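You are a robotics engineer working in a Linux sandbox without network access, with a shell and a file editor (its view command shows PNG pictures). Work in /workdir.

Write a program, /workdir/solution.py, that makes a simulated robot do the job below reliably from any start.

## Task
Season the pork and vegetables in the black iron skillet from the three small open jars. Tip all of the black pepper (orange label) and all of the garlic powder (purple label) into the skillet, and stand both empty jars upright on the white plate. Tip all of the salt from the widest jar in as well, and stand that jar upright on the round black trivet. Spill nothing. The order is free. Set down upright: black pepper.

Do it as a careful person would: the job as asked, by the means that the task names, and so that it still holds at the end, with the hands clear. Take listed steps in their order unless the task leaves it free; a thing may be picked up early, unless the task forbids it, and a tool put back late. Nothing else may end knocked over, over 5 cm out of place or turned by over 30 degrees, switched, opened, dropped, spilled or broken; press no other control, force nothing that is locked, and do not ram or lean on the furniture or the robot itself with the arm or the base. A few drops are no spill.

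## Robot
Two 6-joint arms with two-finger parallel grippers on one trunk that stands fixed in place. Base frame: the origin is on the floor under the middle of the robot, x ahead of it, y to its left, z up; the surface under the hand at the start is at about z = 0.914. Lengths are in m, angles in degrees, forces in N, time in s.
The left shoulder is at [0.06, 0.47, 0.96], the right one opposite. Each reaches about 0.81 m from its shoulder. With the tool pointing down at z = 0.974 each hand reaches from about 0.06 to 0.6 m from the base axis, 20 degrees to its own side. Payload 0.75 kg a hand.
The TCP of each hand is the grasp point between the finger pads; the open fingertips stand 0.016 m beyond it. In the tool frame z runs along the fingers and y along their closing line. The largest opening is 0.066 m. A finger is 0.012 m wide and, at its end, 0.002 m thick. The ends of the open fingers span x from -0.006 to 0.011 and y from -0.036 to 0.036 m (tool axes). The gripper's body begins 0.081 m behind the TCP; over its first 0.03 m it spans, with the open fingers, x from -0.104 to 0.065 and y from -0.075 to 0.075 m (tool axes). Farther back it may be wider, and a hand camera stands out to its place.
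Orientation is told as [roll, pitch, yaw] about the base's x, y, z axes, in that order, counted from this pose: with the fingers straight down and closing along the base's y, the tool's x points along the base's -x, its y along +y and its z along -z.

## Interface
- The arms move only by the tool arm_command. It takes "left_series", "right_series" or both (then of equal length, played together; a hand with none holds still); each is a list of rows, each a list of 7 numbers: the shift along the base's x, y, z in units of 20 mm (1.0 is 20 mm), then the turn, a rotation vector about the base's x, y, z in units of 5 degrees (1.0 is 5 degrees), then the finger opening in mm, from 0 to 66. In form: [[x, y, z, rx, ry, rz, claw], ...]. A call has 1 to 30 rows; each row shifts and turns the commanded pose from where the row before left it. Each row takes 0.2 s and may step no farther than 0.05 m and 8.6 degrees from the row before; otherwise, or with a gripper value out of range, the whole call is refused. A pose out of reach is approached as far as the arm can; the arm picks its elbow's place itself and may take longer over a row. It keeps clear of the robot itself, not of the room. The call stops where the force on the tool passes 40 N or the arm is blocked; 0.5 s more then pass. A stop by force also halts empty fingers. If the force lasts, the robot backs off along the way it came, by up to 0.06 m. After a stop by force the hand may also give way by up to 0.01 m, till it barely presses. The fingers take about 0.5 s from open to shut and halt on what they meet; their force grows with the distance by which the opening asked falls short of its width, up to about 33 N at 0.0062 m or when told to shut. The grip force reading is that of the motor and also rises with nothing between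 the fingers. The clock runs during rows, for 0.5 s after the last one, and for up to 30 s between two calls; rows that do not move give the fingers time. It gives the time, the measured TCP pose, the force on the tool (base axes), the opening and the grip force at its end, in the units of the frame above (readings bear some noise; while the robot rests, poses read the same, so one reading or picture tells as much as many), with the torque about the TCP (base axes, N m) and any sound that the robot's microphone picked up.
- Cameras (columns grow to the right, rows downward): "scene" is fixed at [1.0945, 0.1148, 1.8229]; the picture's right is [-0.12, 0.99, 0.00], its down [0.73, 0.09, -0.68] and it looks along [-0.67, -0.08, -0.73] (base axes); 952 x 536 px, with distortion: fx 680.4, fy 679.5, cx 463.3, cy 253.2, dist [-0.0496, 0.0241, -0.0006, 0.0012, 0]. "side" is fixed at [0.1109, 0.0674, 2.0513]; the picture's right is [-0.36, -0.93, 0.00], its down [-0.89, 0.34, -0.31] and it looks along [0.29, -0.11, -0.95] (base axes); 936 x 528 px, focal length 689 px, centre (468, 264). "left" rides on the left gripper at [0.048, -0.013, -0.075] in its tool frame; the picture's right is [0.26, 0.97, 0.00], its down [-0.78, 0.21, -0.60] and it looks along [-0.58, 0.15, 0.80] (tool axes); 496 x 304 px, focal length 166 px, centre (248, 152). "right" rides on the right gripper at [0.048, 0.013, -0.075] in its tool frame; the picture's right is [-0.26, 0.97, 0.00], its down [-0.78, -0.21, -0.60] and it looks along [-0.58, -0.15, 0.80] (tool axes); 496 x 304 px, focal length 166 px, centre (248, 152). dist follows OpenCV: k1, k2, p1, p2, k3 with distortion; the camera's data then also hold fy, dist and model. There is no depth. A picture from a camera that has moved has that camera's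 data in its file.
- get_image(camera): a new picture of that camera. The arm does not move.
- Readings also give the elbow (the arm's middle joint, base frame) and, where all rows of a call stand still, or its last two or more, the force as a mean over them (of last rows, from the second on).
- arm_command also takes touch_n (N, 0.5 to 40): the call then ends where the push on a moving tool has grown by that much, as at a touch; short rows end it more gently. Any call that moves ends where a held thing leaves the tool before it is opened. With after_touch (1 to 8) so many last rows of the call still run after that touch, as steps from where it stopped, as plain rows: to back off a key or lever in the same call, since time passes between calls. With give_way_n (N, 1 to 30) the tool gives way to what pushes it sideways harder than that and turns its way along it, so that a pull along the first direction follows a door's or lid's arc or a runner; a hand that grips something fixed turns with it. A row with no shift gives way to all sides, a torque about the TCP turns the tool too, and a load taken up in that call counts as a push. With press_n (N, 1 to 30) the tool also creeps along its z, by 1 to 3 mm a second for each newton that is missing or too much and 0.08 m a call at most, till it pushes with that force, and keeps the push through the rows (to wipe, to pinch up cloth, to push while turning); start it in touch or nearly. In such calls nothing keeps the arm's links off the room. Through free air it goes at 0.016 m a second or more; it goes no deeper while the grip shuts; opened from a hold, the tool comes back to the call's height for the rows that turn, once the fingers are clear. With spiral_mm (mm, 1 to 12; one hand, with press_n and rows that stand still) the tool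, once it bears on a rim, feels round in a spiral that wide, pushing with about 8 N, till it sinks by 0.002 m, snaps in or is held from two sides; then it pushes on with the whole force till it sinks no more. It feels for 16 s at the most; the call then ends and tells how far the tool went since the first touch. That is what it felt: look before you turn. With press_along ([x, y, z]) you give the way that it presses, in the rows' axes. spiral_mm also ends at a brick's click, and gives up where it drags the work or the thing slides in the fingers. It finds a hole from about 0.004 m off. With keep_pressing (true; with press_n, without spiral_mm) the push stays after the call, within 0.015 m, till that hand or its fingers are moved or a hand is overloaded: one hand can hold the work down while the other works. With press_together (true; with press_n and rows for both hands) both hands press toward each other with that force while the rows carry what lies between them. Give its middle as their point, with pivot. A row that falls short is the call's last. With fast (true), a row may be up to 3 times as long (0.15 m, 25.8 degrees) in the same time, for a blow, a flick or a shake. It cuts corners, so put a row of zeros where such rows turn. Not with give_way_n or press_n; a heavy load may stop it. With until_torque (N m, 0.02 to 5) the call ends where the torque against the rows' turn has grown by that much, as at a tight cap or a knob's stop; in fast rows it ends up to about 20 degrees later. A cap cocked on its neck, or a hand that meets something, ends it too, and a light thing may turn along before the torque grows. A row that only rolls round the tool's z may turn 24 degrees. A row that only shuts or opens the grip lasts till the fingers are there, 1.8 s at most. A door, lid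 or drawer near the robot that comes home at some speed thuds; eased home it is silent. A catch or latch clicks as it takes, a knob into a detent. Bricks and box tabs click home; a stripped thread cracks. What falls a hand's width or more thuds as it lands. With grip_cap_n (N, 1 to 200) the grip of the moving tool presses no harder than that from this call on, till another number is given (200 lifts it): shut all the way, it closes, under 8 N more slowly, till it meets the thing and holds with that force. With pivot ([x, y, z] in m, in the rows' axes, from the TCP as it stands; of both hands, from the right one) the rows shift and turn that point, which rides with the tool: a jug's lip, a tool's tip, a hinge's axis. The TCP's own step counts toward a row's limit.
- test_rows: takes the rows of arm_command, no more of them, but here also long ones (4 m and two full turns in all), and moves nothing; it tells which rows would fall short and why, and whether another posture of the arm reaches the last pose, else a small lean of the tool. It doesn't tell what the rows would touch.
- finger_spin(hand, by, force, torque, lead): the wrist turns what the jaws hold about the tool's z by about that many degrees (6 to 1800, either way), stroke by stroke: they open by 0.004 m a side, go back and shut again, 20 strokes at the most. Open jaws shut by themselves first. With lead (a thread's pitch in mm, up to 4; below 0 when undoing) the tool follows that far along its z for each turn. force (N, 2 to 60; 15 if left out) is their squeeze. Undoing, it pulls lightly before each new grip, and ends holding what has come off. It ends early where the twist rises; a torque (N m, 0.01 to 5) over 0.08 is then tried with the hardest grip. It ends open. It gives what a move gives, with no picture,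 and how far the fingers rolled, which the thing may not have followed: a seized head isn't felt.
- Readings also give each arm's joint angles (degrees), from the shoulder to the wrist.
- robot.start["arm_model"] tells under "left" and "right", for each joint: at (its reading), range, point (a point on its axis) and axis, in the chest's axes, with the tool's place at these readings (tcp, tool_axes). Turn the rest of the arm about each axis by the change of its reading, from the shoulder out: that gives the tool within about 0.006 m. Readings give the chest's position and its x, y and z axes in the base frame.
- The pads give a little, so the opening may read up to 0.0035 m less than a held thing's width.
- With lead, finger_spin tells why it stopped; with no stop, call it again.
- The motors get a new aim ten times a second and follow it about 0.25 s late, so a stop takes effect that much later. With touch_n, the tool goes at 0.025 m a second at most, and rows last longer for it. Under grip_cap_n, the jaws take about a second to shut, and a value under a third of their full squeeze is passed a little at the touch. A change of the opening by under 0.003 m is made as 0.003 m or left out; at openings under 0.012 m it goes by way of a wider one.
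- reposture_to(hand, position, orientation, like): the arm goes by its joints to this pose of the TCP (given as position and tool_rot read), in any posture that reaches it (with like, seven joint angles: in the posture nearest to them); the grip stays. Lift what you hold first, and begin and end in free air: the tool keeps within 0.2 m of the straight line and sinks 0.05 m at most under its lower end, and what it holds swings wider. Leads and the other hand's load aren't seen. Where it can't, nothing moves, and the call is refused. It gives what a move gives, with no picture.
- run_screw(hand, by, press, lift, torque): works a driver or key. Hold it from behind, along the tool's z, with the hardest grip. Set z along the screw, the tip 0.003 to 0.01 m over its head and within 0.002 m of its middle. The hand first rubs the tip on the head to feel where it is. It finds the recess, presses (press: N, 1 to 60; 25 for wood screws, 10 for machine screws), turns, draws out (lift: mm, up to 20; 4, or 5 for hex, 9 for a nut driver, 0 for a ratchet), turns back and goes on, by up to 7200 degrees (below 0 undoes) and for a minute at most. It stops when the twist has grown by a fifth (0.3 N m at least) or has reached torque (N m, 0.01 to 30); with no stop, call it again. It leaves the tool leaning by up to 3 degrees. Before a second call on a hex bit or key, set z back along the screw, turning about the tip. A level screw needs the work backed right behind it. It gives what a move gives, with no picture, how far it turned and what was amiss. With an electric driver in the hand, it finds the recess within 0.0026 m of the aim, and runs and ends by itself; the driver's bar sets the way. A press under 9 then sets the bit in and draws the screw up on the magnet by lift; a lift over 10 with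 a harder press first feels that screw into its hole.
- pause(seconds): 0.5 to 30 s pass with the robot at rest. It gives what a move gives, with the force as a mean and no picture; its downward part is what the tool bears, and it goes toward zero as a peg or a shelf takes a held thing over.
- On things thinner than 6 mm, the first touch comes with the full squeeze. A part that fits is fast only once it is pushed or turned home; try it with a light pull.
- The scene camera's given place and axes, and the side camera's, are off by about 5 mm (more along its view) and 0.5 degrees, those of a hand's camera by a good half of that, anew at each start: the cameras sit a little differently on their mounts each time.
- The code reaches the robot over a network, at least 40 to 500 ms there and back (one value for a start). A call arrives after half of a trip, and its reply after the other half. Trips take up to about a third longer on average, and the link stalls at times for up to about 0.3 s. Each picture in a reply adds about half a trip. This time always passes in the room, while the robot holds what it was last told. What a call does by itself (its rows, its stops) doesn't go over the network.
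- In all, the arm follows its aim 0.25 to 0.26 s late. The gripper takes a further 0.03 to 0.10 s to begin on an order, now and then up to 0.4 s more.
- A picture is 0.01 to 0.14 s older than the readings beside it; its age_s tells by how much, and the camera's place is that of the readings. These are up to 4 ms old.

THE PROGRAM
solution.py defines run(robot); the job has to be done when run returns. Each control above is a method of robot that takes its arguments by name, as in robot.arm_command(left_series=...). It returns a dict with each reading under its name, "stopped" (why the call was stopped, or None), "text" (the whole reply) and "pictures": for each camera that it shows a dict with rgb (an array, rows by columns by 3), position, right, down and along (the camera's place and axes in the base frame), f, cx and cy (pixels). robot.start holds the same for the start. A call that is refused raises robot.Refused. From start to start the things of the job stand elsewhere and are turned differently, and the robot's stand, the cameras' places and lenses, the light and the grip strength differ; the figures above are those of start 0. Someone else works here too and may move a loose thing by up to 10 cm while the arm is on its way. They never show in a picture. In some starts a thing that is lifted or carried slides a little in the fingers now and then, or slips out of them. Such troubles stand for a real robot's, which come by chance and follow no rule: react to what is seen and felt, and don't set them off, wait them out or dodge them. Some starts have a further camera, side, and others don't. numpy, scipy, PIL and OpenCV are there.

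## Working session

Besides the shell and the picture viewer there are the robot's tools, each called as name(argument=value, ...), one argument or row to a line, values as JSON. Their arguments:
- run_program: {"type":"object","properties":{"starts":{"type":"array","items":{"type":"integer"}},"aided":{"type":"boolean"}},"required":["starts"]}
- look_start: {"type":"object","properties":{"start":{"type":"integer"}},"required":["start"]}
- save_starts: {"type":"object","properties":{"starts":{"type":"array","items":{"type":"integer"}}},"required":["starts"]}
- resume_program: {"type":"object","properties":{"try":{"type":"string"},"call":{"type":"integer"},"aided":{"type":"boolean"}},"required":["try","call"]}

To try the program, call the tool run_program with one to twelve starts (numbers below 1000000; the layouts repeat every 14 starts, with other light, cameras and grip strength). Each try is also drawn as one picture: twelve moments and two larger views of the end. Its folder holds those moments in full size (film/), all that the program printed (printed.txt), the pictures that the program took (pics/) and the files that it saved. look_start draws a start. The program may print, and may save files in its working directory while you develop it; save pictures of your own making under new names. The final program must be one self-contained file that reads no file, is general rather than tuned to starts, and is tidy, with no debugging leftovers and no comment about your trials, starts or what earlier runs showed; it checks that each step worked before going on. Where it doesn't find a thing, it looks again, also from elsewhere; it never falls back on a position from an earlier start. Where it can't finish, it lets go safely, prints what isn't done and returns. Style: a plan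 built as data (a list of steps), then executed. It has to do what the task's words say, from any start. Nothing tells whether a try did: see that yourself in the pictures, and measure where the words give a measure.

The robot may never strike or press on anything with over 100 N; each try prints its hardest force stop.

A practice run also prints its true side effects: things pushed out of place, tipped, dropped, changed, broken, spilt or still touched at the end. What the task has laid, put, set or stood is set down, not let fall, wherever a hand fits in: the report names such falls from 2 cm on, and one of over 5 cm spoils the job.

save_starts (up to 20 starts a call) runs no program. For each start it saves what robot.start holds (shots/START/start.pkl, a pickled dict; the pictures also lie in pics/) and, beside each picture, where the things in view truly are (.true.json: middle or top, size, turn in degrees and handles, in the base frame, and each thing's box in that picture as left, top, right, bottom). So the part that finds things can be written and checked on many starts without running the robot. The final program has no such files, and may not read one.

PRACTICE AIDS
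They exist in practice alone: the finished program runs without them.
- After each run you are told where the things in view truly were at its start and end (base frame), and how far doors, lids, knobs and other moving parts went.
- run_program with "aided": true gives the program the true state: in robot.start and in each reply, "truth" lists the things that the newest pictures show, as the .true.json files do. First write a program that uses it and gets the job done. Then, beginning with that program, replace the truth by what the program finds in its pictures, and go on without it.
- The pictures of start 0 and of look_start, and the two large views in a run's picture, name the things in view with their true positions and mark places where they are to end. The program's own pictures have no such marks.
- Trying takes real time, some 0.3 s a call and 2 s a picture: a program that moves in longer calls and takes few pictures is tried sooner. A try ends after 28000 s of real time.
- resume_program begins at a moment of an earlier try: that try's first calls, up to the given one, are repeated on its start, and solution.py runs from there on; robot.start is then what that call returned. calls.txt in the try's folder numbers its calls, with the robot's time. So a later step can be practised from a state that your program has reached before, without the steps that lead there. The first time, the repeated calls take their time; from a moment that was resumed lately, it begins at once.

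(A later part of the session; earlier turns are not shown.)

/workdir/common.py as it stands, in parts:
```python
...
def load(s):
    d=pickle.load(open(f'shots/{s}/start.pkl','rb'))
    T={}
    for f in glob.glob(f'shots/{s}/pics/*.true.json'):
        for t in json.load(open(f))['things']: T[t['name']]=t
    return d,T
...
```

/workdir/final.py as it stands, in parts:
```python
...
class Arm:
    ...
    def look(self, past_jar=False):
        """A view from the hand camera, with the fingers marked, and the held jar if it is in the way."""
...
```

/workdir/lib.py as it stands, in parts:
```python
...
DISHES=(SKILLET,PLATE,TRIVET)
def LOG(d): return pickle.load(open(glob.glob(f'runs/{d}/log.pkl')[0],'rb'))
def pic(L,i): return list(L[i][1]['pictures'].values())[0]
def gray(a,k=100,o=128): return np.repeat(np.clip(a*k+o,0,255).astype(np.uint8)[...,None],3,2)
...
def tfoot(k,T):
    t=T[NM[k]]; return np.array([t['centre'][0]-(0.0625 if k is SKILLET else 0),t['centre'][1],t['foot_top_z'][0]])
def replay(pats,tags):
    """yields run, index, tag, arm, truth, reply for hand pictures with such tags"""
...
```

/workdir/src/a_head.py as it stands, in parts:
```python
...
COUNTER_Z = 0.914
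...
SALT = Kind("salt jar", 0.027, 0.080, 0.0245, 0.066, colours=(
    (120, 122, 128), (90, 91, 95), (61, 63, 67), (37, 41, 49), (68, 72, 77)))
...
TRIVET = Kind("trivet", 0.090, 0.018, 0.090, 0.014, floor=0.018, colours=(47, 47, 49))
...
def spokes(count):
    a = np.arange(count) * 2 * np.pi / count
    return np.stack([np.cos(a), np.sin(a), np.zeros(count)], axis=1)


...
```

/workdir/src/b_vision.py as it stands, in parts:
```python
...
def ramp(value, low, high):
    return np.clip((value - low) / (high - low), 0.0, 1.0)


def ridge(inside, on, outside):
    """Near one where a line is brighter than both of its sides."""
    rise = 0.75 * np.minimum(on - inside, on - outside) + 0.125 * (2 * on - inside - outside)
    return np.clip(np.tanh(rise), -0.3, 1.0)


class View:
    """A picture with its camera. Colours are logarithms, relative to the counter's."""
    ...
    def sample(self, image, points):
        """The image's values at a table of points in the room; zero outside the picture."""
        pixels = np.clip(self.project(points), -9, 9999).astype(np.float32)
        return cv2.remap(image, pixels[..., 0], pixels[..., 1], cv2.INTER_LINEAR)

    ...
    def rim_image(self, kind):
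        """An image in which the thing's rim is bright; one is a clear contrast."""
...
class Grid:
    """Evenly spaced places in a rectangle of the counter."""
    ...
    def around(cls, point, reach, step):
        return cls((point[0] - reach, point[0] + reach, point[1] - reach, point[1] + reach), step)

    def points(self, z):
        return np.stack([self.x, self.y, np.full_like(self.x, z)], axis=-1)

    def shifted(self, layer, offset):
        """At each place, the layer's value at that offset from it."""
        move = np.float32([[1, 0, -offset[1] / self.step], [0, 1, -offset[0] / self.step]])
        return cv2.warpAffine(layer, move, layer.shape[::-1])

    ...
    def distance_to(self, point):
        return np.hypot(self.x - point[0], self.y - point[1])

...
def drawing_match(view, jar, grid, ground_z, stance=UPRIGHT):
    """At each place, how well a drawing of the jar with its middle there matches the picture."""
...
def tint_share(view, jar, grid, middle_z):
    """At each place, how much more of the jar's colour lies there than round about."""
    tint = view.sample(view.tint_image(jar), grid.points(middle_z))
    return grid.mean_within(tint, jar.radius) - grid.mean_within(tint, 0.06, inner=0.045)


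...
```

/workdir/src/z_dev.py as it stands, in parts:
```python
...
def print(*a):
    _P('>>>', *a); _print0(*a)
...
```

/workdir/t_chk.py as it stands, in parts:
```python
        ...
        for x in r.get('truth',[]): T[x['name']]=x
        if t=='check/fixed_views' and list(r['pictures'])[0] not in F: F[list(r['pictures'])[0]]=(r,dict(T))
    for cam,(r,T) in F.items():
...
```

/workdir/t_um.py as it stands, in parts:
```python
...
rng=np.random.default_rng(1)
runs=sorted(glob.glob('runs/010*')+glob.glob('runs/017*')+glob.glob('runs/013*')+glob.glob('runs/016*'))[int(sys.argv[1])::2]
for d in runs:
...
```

run_program(
  starts=[2,4,5,8,9,10,3,6],
  aided=true,
)

```text
start 2: the program ran to its end; ended at 411 s after 188 calls; force stops 0; side effects: none; picture: runs/018_start2/film.png
truly, at the start (base frame, m): coarse salt jar middle [0.65, -0.267, 0.954], turned -102.0 degrees; iron skillet middle [0.623, 0.0, 0.945], turned 0.0 degrees; trivet middle [0.489, -0.276, 0.923], turned 77.0 degrees; garlic powder jar middle [0.654, 0.277, 0.957], turned 4.0 degrees; side plate middle [0.504, 0.274, 0.924], turned 83.0 degrees; black pepper jar middle [0.638, 0.452, 0.957], turned 164.0 degrees; oven mode dial middle [0.367, -0.63, 0.812], turned to 0.0 degrees (shut 0.0, open 270.0); carrot slice middle [0.51, 0.0, 0.925], turned -90.0 degrees; smoked pork chunk middle [0.559, 0.047, 0.928], turned -90.0 degrees; rice glass middle [0.54, -0.75, 0.96], turned -90.0 degrees; smoked pork chunk middle [0.521, -0.051, 0.928], turned -90.0 degrees
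truly, at the end (base frame, m): coarse salt jar middle [0.491, -0.284, 0.972], turned -113.0 degrees; iron skillet middle [0.623, 0.0, 0.945], turned 0.0 degrees; trivet middle [0.489, -0.276, 0.923], turned 77.0 degrees; garlic powder jar middle [0.522, 0.237, 0.963], turned -4.0 degrees; side plate middle [0.504, 0.274, 0.924], turned 83.0 degrees; black pepper jar middle [0.473, 0.288, 0.963], turned 136.0 degrees; oven mode dial middle [0.367, -0.63, 0.812], turned to 0.0 degrees (shut 0.0, open 270.0); carrot slice middle [0.51, 0.0, 0.925], turned -90.0 degrees; smoked pork chunk middle [0.559, 0.047, 0.928], turned -90.0 degrees; smoked pork chunk middle [0.521, -0.051, 0.928], turned -90.0 degrees; rice glass middle [0.54, -0.75, 0.96], turned -90.0 degrees
truly, parts that move: oven mode dial turns from 0 (shut) to 270 (open) degrees: 0 at the start, 0 to 0 on the way, 0 at the end; top drawer slides from 0 (shut) to 475 (open) mm: 0 at the start, 0 to 0 on the way, 0 at the end; rear left burner knob turns from 0 (shut) to 150 (open) degrees: 0 at the start, 0 to 0 on the way, 0 at the end; pepper mill crank turns from 0 (shut) to 360 (open) degrees: 0 at the start, 0 to 0 on the way, 0 at the end; front left burner knob turns from 0 (shut) to 150 (open) degrees: 0 at the start, 0 to 0 on the way, 0 at the end
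check, salt jar: the salt jar is not where it was
take, salt jar: the goal is out of the right arm's reach
take, salt jar: the goal is out of the right arm's reach
take, salt jar: the goal is out of the right arm's reach
take, salt jar: the goal is out of the right arm's reach
take, salt jar: the goal is out of the right arm's reach
take, salt jar: the goal is out of the right arm's reach
take, salt jar: the goal is out of the right arm's reach
take, salt jar: the goal is out of the right arm's reach
Not done: the salt jar does not stand on the trivet

start 4: the program ran to its end; ended at 386 s after 164 calls; force stops 0; side effects: none; picture: runs/018_start4/film.png
truly, at the start (base frame, m): coarse salt jar middle [0.608, -0.2, 0.954], turned 32.0 degrees; iron skillet middle [0.623, 0.0, 0.945], turned 0.0 degrees; trivet middle [0.546, -0.358, 0.923], turned -171.0 degrees; garlic powder jar middle [0.653, 0.185, 0.957], turned 59.0 degrees; side plate middle [0.505, 0.26, 0.924], turned -90.0 degrees; black pepper jar middle [0.661, 0.302, 0.957], turned -105.0 degrees; oven mode dial middle [0.367, -0.63, 0.812], turned to 0.0 degrees (shut 0.0, open 270.0); rice glass middle [0.54, -0.75, 0.96], turned -90.0 degrees
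truly, at the end (base frame, m): coarse salt jar middle [0.548, -0.352, 0.972], turned 20.0 degrees; iron skillet middle [0.623, 0.0, 0.945], turned 0.0 degrees; trivet middle [0.546, -0.358, 0.923], turned -171.0 degrees; garlic powder jar middle [0.494, 0.285, 0.963], turned 53.0 degrees; side plate middle [0.505, 0.26, 0.924], turned -90.0 degrees; black pepper jar middle [0.512, 0.222, 0.963], turned -119.0 degrees; oven mode dial middle [0.367, -0.63, 0.812], turned to 0.0 degrees (shut 0.0, open 270.0); rice glass middle [0.54, -0.75, 0.96], turned -90.0 degrees
truly, parts that move: oven mode dial turns from 0 (shut) to 270 (open) degrees: 0 at the start, 0 to 0 on the way, 0 at the end; top drawer slides from 0 (shut) to 475 (open) mm: 0 at the start, 0 to 0 on the way, 0 at the end; rear left burner knob turns from 0 (shut) to 150 (open) degrees: 0 at the start, 0 to 0 on the way, 0 at the end; pepper mill crank turns from 0 (shut) to 360 (open) degrees: 0 at the start, 0 to 0 on the way, 0 at the end; front left burner knob turns from 0 (shut) to 150 (open) degrees: 0 at the start, 0 to 0 on the way, 0 at the end
All three jars are emptied and stand in place.

start 5: the program ran to its end; ended at 1246 s after 368 calls; force stops 0; side effects: none; picture: runs/018_start5/film.png
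truly, at the start (base frame, m): coarse salt jar middle [0.612, -0.306, 0.954], turned -109.0 degrees; iron skillet middle [0.573, -0.05, 0.945], turned 0.0 degrees; trivet middle [0.47, -0.33, 0.923], turned -91.0 degrees; garlic powder jar middle [0.612, 0.12, 0.957], turned 27.0 degrees; side plate middle [0.442, 0.233, 0.924], turned 78.0 degrees; black pepper jar middle [0.608, 0.351, 0.957], turned -29.0 degrees; oven mode dial middle [0.317, -0.68, 0.812], turned to 0.0 degrees (shut 0.0, open 270.0); rice glass middle [0.49, -0.8, 0.96], turned -90.0 degrees; rear left burner knob middle [0.669, -0.543, 0.925], turned to 0.0 degrees (shut 0.0, open 150.0)
truly, at the end (base frame, m): coarse salt jar middle [0.473, -0.323, 0.972], turned -108.0 degrees; iron skillet middle [0.573, -0.05, 0.945], turned 0.0 degrees; trivet middle [0.47, -0.33, 0.923], turned -91.0 degrees; garlic powder jar middle [0.426, 0.267, 0.963], turned 36.0 degrees; side plate middle [0.442, 0.233, 0.924], turned 78.0 degrees; black pepper jar middle [0.462, 0.196, 0.963], turned -50.0 degrees; oven mode dial middle [0.317, -0.68, 0.812], turned to 0.0 degrees (shut 0.0, open 270.0); rice glass middle [0.49, -0.8, 0.96], turned -90.0 degrees; rear left burner knob middle [0.669, -0.543, 0.925], turned to 0.0 degrees (shut 0.0, open 150.0)
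truly, parts that move: oven mode dial turns from 0 (shut) to 270 (open) degrees: 0 at the start, 0 to 0 on the way, 0 at the end; rear left burner knob turns from 0 (shut) to 150 (open) degrees: 0 at the start, 0 to 0 on the way, 0 at the end; top drawer slides from 0 (shut) to 475 (open) mm: 0 at the start, 0 to 0 on the way, 0 at the end; pepper mill crank turns from 0 (shut) to 360 (open) degrees: 0 at the start, 0 to 0 on the way, 0 at the end; front left burner knob turns from 0 (shut) to 150 (open) degrees: 0 at the start, 0 to 0 on the way, 0 at the end
check, salt jar: the hand camera does not see the salt jar in its place
take, salt jar: the salt jar is not where it was
take, salt jar: the goal is out of the right arm's reach
take, salt jar: the salt jar is not where it was
take, salt jar: the salt jar is not where it was
take, salt jar: the goal is out of the right arm's reach
take, salt jar: the salt jar is not where it was
check, salt jar: the hand camera does not see the salt jar in its place
take, salt jar: the salt jar is not where it was
Not done: the salt jar does not stand on the trivet

start 8: the program ran to its end; ended at 468 s after 213 calls; force stops 0; side effects: none; picture: runs/018_start8/film.png
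truly, at the start (base frame, m): coarse salt jar middle [0.537, -0.173, 0.954], turned 85.0 degrees; iron skillet middle [0.573, 0.0, 0.945], turned 0.0 degrees; trivet middle [0.464, -0.366, 0.923], turned 89.0 degrees; garlic powder jar middle [0.611, 0.202, 0.957], turned -140.0 degrees; side plate middle [0.444, 0.307, 0.924], turned -78.0 degrees; black pepper jar middle [0.6, 0.289, 0.957], turned -165.0 degrees; oven mode dial middle [0.317, -0.63, 0.812], turned to 0.0 degrees (shut 0.0, open 270.0); rice glass middle [0.49, -0.75, 0.96], turned -90.0 degrees; rear left burner knob middle [0.669, -0.493, 0.925], turned to 0.0 degrees (shut 0.0, open 150.0)
truly, at the end (base frame, m): coarse salt jar middle [0.467, -0.37, 0.972], turned 44.0 degrees; iron skillet middle [0.573, 0.0, 0.945], turned 0.0 degrees; trivet middle [0.464, -0.366, 0.923], turned 89.0 degrees; garlic powder jar middle [0.43, 0.345, 0.963], turned -109.0 degrees; side plate middle [0.444, 0.307, 0.924], turned -78.0 degrees; black pepper jar middle [0.468, 0.273, 0.963], turned 177.0 degrees; oven mode dial middle [0.317, -0.63, 0.812], turned to 0.0 degrees (shut 0.0, open 270.0); rice glass middle [0.49, -0.75, 0.96], turned -90.0 degrees; rear left burner knob middle [0.669, -0.493, 0.925], turned to 0.0 degrees (shut 0.0, open 150.0)
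truly, parts that move: oven mode dial turns from 0 (shut) to 270 (open) degrees: 0 at the start, 0 to 0 on the way, 0 at the end; rear left burner knob turns from 0 (shut) to 150 (open) degrees: 0 at the start, 0 to 0 on the way, 0 at the end; top drawer slides from 0 (shut) to 475 (open) mm: 0 at the start, 0 to 0 on the way, 0 at the end; pepper mill crank turns from 0 (shut) to 360 (open) degrees: 0 at the start, 0 to 0 on the way, 0 at the end; front left burner knob turns from 0 (shut) to 150 (open) degrees: 0 at the start, 0 to 0 on the way, 0 at the end
take, black pepper jar: the black pepper jar slipped out of the fingers
All three jars are emptied and stand in place.

start 9: the program ran to its end; ended at 441 s after 212 calls; force stops 0; side effects: none; picture: runs/018_start9/film.png
truly, at the start (base frame, m): coarse salt jar middle [0.651, -0.256, 0.954], turned -2.0 degrees; iron skillet middle [0.623, 0.0, 0.945], turned 0.0 degrees; trivet middle [0.488, -0.291, 0.923], turned 81.0 degrees; garlic powder jar middle [0.657, 0.188, 0.957], turned 132.0 degrees; side plate middle [0.492, 0.27, 0.924], turned 4.0 degrees; black pepper jar middle [0.658, 0.434, 0.957], turned 23.0 degrees; oven mode dial middle [0.367, -0.63, 0.812], turned to 0.0 degrees (shut 0.0, open 270.0); carrot slice middle [0.51, 0.0, 0.925], turned -90.0 degrees; rice glass middle [0.54, -0.75, 0.96], turned -90.0 degrees; smoked pork chunk middle [0.559, 0.047, 0.928], turned -90.0 degrees; smoked pork chunk middle [0.521, -0.051, 0.928], turned -90.0 degrees
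truly, at the end (base frame, m): coarse salt jar middle [0.489, -0.293, 0.972], turned 15.0 degrees; iron skillet middle [0.623, 0.0, 0.945], turned 0.0 degrees; trivet middle [0.488, -0.291, 0.923], turned 81.0 degrees; garlic powder jar middle [0.525, 0.23, 0.963], turned 129.0 degrees; side plate middle [0.492, 0.268, 0.924], turned 5.0 degrees; black pepper jar middle [0.465, 0.29, 0.963], turned 4.0 degrees; oven mode dial middle [0.367, -0.63, 0.812], turned to 0.0 degrees (shut 0.0, open 270.0); carrot slice middle [0.51, 0.0, 0.925], turned -90.0 degrees; smoked pork chunk middle [0.559, 0.047, 0.928], turned -90.0 degrees; smoked pork chunk middle [0.521, -0.051, 0.928], turned -90.0 degrees; rice glass middle [0.54, -0.75, 0.96], turned -90.0 degrees
truly, parts that move: oven mode dial turns from 0 (shut) to 270 (open) degrees: 0 at the start, 0 to 0 on the way, 0 at the end; top drawer slides from 0 (shut) to 475 (open) mm: 0 at the start, 0 to 0 on the way, 0 at the end; rear left burner knob turns from 0 (shut) to 150 (open) degrees: 0 at the start, 0 to 0 on the way, 0 at the end; pepper mill crank turns from 0 (shut) to 360 (open) degrees: 0 at the start, 0 to 0 on the way, 0 at the end; front left burner knob turns from 0 (shut) to 150 (open) degrees: 0 at the start, 0 to 0 on the way, 0 at the end
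take, salt jar: the salt jar slipped out of the fingers
All three jars are emptied and stand in place.

start 10: the program ran to its end; ended at 477 s after 206 calls; force stops 0; side effects: none; picture: runs/018_start10/film.png
truly, at the start (base frame, m): coarse salt jar middle [0.606, -0.249, 0.954], turned -20.0 degrees; iron skillet middle [0.573, 0.05, 0.945], turned 0.0 degrees; trivet middle [0.447, -0.254, 0.923], turned -178.0 degrees; garlic powder jar middle [0.608, 0.293, 0.957], turned 133.0 degrees; side plate middle [0.45, 0.368, 0.924], turned 101.0 degrees; black pepper jar middle [0.613, 0.404, 0.957], turned -18.0 degrees; oven mode dial middle [0.317, -0.58, 0.812], turned to 0.0 degrees (shut 0.0, open 270.0); rice glass middle [0.49, -0.7, 0.96], turned -90.0 degrees; carrot slice middle [0.46, 0.05, 0.925], turned -90.0 degrees; smoked pork chunk middle [0.509, 0.097, 0.928], turned -90.0 degrees; smoked pork chunk middle [0.471, -0.001, 0.928], turned -90.0 degrees; onion sliver middle [0.561, 0.069, 0.923], turned -90.0 degrees; onion piece middle [0.521, -0.004, 0.925], turned -83.0 degrees; rear left burner knob middle [0.669, -0.443, 0.925], turned to 0.0 degrees (shut 0.0, open 150.0); onion piece middle [0.539, 0.004, 0.922], turned -90.0 degrees; front left burner knob middle [0.669, -0.543, 0.925], turned to 0.0 degrees (shut 0.0, open 150.0)
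truly, at the end (base frame, m): coarse salt jar middle [0.447, -0.256, 0.972], turned -21.0 degrees; iron skillet middle [0.573, 0.05, 0.945], turned 0.0 degrees; trivet middle [0.447, -0.254, 0.923], turned -178.0 degrees; garlic powder jar middle [0.417, 0.372, 0.963], turned 134.0 degrees; side plate middle [0.45, 0.368, 0.924], turned 101.0 degrees; black pepper jar middle [0.482, 0.392, 0.963], turned -15.0 degrees; carrot slice middle [0.46, 0.05, 0.925], turned -90.0 degrees; smoked pork chunk middle [0.509, 0.097, 0.928], turned -90.0 degrees; rice glass middle [0.49, -0.7, 0.96], turned -90.0 degrees; oven mode dial middle [0.317, -0.58, 0.812], turned to 0.0 degrees (shut 0.0, open 270.0); smoked pork chunk middle [0.471, -0.001, 0.928], turned -90.0 degrees; onion sliver middle [0.561, 0.069, 0.923], turned -90.0 degrees; onion piece middle [0.519, -0.004, 0.924], turned -85.0 degrees; onion piece middle [0.539, 0.003, 0.922], turned -90.0 degrees; rear left burner knob middle [0.669, -0.443, 0.925], turned to 0.0 degrees (shut 0.0, open 150.0); front left burner knob middle [0.669, -0.543, 0.925], turned to 0.0 degrees (shut 0.0, open 150.0)
truly, parts that move: oven mode dial turns from 0 (shut) to 270 (open) degrees: 0 at the start, 0 to 0 on the way, 0 at the end; rear left burner knob turns from 0 (shut) to 150 (open) degrees: 0 at the start, 0 to 0 on the way, 0 at the end; front left burner knob turns from 0 (shut) to 150 (open) degrees: 0 at the start, 0 to 0 on the way, 0 at the end; top drawer slides from 0 (shut) to 475 (open) mm: 0 at the start, 0 to 0 on the way, 0 at the end; pepper mill crank turns from 0 (shut) to 360 (open) degrees: 0 at the start, 0 to 0 on the way, 0 at the end
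All three jars are emptied and stand in place.

start 3: the program ran to its end; ended at 345 s after 174 calls; force stops 0; side effects: none; picture: runs/018_start3/film.png
truly, at the start (base frame, m): coarse salt jar middle [0.651, -0.351, 0.954], turned 149.0 degrees; iron skillet middle [0.623, -0.05, 0.945], turned 0.0 degrees; trivet middle [0.5, -0.31, 0.923], turned -90.0 degrees; garlic powder jar middle [0.659, 0.227, 0.957], turned 180.0 degrees; side plate middle [0.499, 0.216, 0.924], turned 84.0 degrees; black pepper jar middle [0.65, 0.345, 0.957], turned -80.0 degrees; oven mode dial middle [0.367, -0.68, 0.812], turned to 0.0 degrees (shut 0.0, open 270.0)
truly, at the end (base frame, m): coarse salt jar middle [0.505, -0.305, 0.972], turned 159.0 degrees; iron skillet middle [0.623, -0.05, 0.945], turned 0.0 degrees; trivet middle [0.5, -0.31, 0.923], turned -90.0 degrees; garlic powder jar middle [0.489, 0.25, 0.963], turned 180.0 degrees; side plate middle [0.499, 0.216, 0.924], turned 83.0 degrees; black pepper jar middle [0.523, 0.192, 0.963], turned -100.0 degrees; oven mode dial middle [0.367, -0.68, 0.812], turned to 0.0 degrees (shut 0.0, open 270.0)
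truly, parts that move: oven mode dial turns from 0 (shut) to 270 (open) degrees: 0 at the start, 0 to 0 on the way, 0 at the end; pan cupboard door turns from 0 (shut) to 108 (open) degrees: 0 at the start, 0 to 0 on the way, 0 at the end; rear left burner knob turns from 0 (shut) to 150 (open) degrees: 0 at the start, 0 to 0 on the way, 0 at the end; top drawer slides from 0 (shut) to 475 (open) mm: 0 at the start, 0 to 0 on the way, 0 at the end; pepper mill crank turns from 0 (shut) to 360 (open) degrees: 0 at the start, 0 to 0 on the way, 0 at the end; front left burner knob turns from 0 (shut) to 150 (open) degrees: 0 at the start, 0 to 0 on the way, 0 at the end
All three jars are emptied and stand in place.

start 6: the program ran to its end; ended at 367 s after 177 calls; force stops 0; side effects: none; picture: runs/018_start6/film.png
truly, at the start (base frame, m): coarse salt jar middle [0.536, -0.202, 0.954], turned 53.0 degrees; iron skillet middle [0.623, 0.0, 0.945], turned 0.0 degrees; trivet middle [0.528, -0.363, 0.923], turned 102.0 degrees; garlic powder jar middle [0.643, 0.247, 0.957], turned -13.0 degrees; side plate middle [0.487, 0.318, 0.924], turned 76.0 degrees; black pepper jar middle [0.647, 0.357, 0.957], turned -105.0 degrees; oven mode dial middle [0.367, -0.63, 0.812], turned to 0.0 degrees (shut 0.0, open 270.0); carrot slice middle [0.51, 0.0, 0.925], turned -90.0 degrees; rice glass middle [0.54, -0.75, 0.96], turned -90.0 degrees; smoked pork chunk middle [0.559, 0.047, 0.928], turned -90.0 degrees; smoked pork chunk middle [0.521, -0.051, 0.928], turned -90.0 degrees
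truly, at the end (base frame, m): coarse salt jar middle [0.521, -0.368, 0.972], turned 32.0 degrees; iron skillet middle [0.623, 0.0, 0.945], turned 0.0 degrees; trivet middle [0.528, -0.363, 0.923], turned 102.0 degrees; garlic powder jar middle [0.508, 0.284, 0.963], turned -43.0 degrees; side plate middle [0.487, 0.318, 0.924], turned 76.0 degrees; black pepper jar middle [0.458, 0.335, 0.963], turned -106.0 degrees; oven mode dial middle [0.367, -0.63, 0.812], turned to 0.0 degrees (shut 0.0, open 270.0); carrot slice middle [0.51, 0.0, 0.925], turned -90.0 degrees; smoked pork chunk middle [0.559, 0.047, 0.928], turned -90.0 degrees; smoked pork chunk middle [0.521, -0.051, 0.928], turned -90.0 degrees; rice glass middle [0.54, -0.75, 0.96], turned -90.0 degrees
truly, parts that move: oven mode dial turns from 0 (shut) to 270 (open) degrees: 0 at the start, 0 to 0 on the way, 0 at the end; top drawer slides from 0 (shut) to 475 (open) mm: 0 at the start, 0 to 0 on the way, 0 at the end; rear left burner knob turns from 0 (shut) to 150 (open) degrees: 0 at the start, 0 to 0 on the way, 0 at the end; front left burner knob turns from 0 (shut) to 150 (open) degrees: 0 at the start, 0 to 0 on the way, 0 at the end; pepper mill crank turns from 0 (shut) to 360 (open) degrees: 0 at the start, 0 to 0 on the way, 0 at the end
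All three jars are emptied and stand in place.
```

```bash
cd /workdir; for s in 2 5 8 9 10 3 6 4; do echo == $s; grep -A9 -m1 "check/face/hover/swing" runs/018_start$s/out.txt | grep -v "TRUE\|follow" | cut -c1-150; done; grep -A4 -m1 "check/sight" runs/018_start5/out.txt | cut -c1-150; cat t_ring.py | head -5
```

```text
== 2
175 check/face/hover/need_unmoved/update_map/fixed_views pic scene
      locate plate None err None
      locate skillet None err None
      locate salt jar None err None
176 check/face/hover/look pic right
      locate salt jar None err None
177 check/face/hover/need/update_map/fixed_views pic scene
      locate plate None err None
== 5
169 check/face/hover/need_unmoved/update_map/fixed_views pic scene
      locate plate [0.438 0.218 0.914] err [ -4. -15.   0.]
      locate skillet [ 0.512 -0.068  0.914] err [  2. -18.   0.]
      locate salt jar None err None
170 check/face/hover/look pic right
      locate salt jar None err None
171 check/face/hover/need/update_map/fixed_views pic scene
      locate plate [0.438 0.218 0.914] err [ -4. -15.   0.]
== 8
209 check/face/hover/need_unmoved/update_map/fixed_views pic scene
      locate salt jar None err None
210 check/face/hover/look pic right
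      locate salt jar [ 0.46  -0.374  0.932] err [-7. -4.  0.]
      fit salt jar s0.83 shift [ 2.   2.1 -7.2] err [-5.  -1.9 -7.2]
211 check/sight/look pic right
      fit salt jar s0.83 shift [ 0.1 -0.1  0. ] err [-4.9 -2.  -7.2]
== 9
208 check/face/hover/need_unmoved/update_map/fixed_views pic scene
      locate trivet [ 0.496 -0.308  0.914] err [  8. -17.   0.]
      locate plate [0.498 0.242 0.914] err [  6. -26.   0.]
      locate skillet [ 0.568 -0.024  0.914] err [  8. -24.   0.]
      locate salt jar None err None
209 check/face/hover/look pic right
      locate salt jar [ 0.488 -0.292  0.932] err [-1.  1.  0.]
      fit salt jar s0.96 shift [ 1.9 -2.   0. ] err [ 0.9 -1.  -0. ]
== 10
189 check/face/hover/need_unmoved/update_map/fixed_views pic scene
      locate salt jar None err None
190 check/face/hover/look pic right
      locate salt jar None err None
191 check/face/hover/need/update_map/fixed_views pic scene
194 check/face/hover/need/fixed_views pic scene
== 3
== 6
== 4
188 check/sight/look pic right
      fit salt jar s0.13 shift [ -9.5 -14.2  -8.5] err [-19.5 -37.2  -8.5]
>>> check, salt jar: the hand camera does not see the salt jar in its place
189 retrieve/park/follow t515.5 r 30 d [-87.7 -67.7  62.3] at [ 0.3562 -0.4309  1.1311] F [2.3, 0.0, -8.8] w 0.066 
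190 retrieve/park/follow t520.4 r 19 d [-56.4 -37.7  32.9] at [ 0.3026 -0.4689  1.1663] F [4.0, 1.2, -6.3] w 0.066 
from lib import *
R={}; ims=[]
for d,i,t,a,T,r in replay(sys.argv[1:],('take/confirm/sight/look','take/sight/look')):
    k=near_jar(a,T); v=a.look(); c=tfoot(k,T)+UP*k.rim_height
    cen,s=fit_rim(v,k,c,0.016,0.016)
```

```bash
cd /workdir; cat > t_salt.py <<'E'
from lib import *
def parts(view,jar,p):
    grid=Grid.around(p,0.14,0.002); foot_z=COUNTER_Z+TRIVET.floor
    layer = view.sample(view.rim_image(jar), grid.points(foot_z + jar.rim_height))
    ring = np.mean([ridge(*(grid.shifted(layer, spoke * (jar.rim_radius + step)) for step in (-0.0045, 0.0, 0.0045))) for spoke in spokes(24)], axis=0)
    ring=cv2.dilate(ring, np.ones((3, 3)))
    share = tint_share(view, jar, grid, foot_z + jar.height / 2); dm=drawing_match(view,jar,grid,foot_z)
    near=grid.distance_to(p)<0.035; far=~near&(grid.distance_to(p)<0.14)
    i=np.unravel_index(np.argmax(ring*near),ring.shape); sc=dm*(0.25+0.75*ramp(ring,0,0.5))
    return 'ring %.2f/%.2f draw %.2f tint %.2f prod %.2f/%.2f'%(ring[i],ring[far].max(),dm[i],share[i],sc[near].max(),sc[far].max())
for run,i,t,a,T,r in replay(['018'],['check/face/hover/look']):
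    print(run,i,'hand',parts(a.look(),SALT,tfoot(SALT,T)))
for d in sorted(glob.glob('runs/010*')+glob.glob('runs/018*')):
    L=pickle.load(open(d+'/log.pkl','rb')); T={}
    for i,(t,r) in enumerate(L):
        for x in r.get('truth',[]): T[x['name']]=x
        if t=='check/fixed_views':
            p=tfoot(SALT,T); print(d[5:],parts(View(r['pictures']['scene']),SALT,p),'| empty',parts(View(L[0][1]['pictures']['scene']),SALT,p)); break
E
python3 t_salt.py
```

```text
018_10 190 hand ring 0.95/0.36 draw 0.47 tint 0.00 prod 0.60/0.15
018_2 176 hand ring 0.99/0.27 draw 0.34 tint -0.06 prod 0.50/0.13
018_5 170 hand ring 0.98/0.36 draw 0.27 tint -0.04 prod 0.52/0.15
018_5 339 hand ring 0.99/0.32 draw 0.31 tint -0.06 prod 0.53/0.13
018_8 210 hand ring 0.96/0.26 draw 0.31 tint 0.06 prod 0.54/0.11
018_9 209 hand ring 0.99/0.30 draw 0.29 tint 0.04 prod 0.61/0.15
010_start1005 ring 0.73/0.27 draw 0.48 tint 0.31 prod 0.64/0.13 | empty ring 0.21/0.21 draw 0.05 tint 0.01 prod 0.12/0.09
010_start142 ring 0.50/0.17 draw 0.57 tint 0.40 prod 0.67/0.11 | empty ring 0.11/0.13 draw 0.08 tint 0.02 prod 0.10/0.12
010_start2019 ring 1.00/0.28 draw 0.38 tint -0.04 prod 0.38/0.12 | empty ring 0.14/0.24 draw 0.12 tint -0.03 prod 0.06/0.12
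010_start250003 ring 1.00/0.23 draw 0.28 tint -0.03 prod 0.31/0.15 | empty ring 0.19/0.47 draw 0.13 tint 0.06 prod 0.10/0.37
010_start27 ring 0.29/0.32 draw 0.51 tint 0.34 prod 0.38/0.12 | empty ring 0.13/0.20 draw 0.03 tint -0.04 prod 0.11/0.12
010_start30002 ring 0.70/0.34 draw 0.49 tint -0.04 prod 0.61/0.10 | empty ring 0.21/0.28 draw 0.12 tint 0.09 prod 0.11/0.11
010_start41207 ring 0.39/0.27 draw 0.53 tint 0.30 prod 0.49/0.15 | empty ring 0.18/0.19 draw 0.09 tint 0.00 prod 0.10/0.13
010_start480011 ring 1.00/0.33 draw 0.40 tint 0.02 prod 0.40/0.14 | empty ring 0.28/0.29 draw 0.02 tint 0.03 prod 0.08/0.14
010_start612345 ring 0.57/0.36 draw 0.60 tint 0.31 prod 0.63/0.17 | empty ring 0.13/0.19 draw 0.16 tint -0.06 prod 0.12/0.12
010_start830018 ring 0.42/0.27 draw 0.52 tint 0.36 prod 0.47/0.13 | empty ring 0.10/0.29 draw 0.00 tint -0.03 prod 0.14/0.14
018_start10 ring 1.00/0.22 draw 0.33 tint -0.11 prod 0.46/0.12 | empty ring 0.22/0.20 draw 0.00 tint 0.04 prod 0.09/0.10
018_start2 ring 0.97/0.34 draw 0.24 tint -0.07 prod 0.38/0.14 | empty ring 0.22/0.32 draw 0.16 tint 0.06 prod 0.11/0.10
018_start3 ring 0.77/0.44 draw 0.52 tint 0.13 prod 0.52/0.12 | empty ring 0.30/0.22 draw 0.22 tint -0.02 prod 0.16/0.13
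018_start4 ring 0.47/0.34 draw 0.37 tint 0.27 prod 0.48/0.20 | empty ring 0.13/0.17 draw 0.11 tint 0.06 prod 0.09/0.10
018_start5 ring 0.90/0.31 draw 0.39 tint -0.08 prod 0.53/0.12 | empty ring 0.20/0.28 draw 0.02 tint -0.09 prod 0.09/0.22
018_start6 ring 0.83/0.31 draw 0.42 tint 0.08 prod 0.54/0.11 | empty ring 0.21/0.28 draw 0.00 tint -0.01 prod 0.13/0.10
018_start8 ring 1.00/0.36 draw 0.33 tint -0.00 prod 0.52/0.15 | empty ring 0.22/0.35 draw 0.00 tint -0.02 prod 0.10/0.14
018_start9 ring 1.00/0.33 draw 0.40 tint -0.14 prod 0.46/0.15 | empty ring 0.25/0.35 draw 0.10 tint 0.10 prod 0.07/0.15
```

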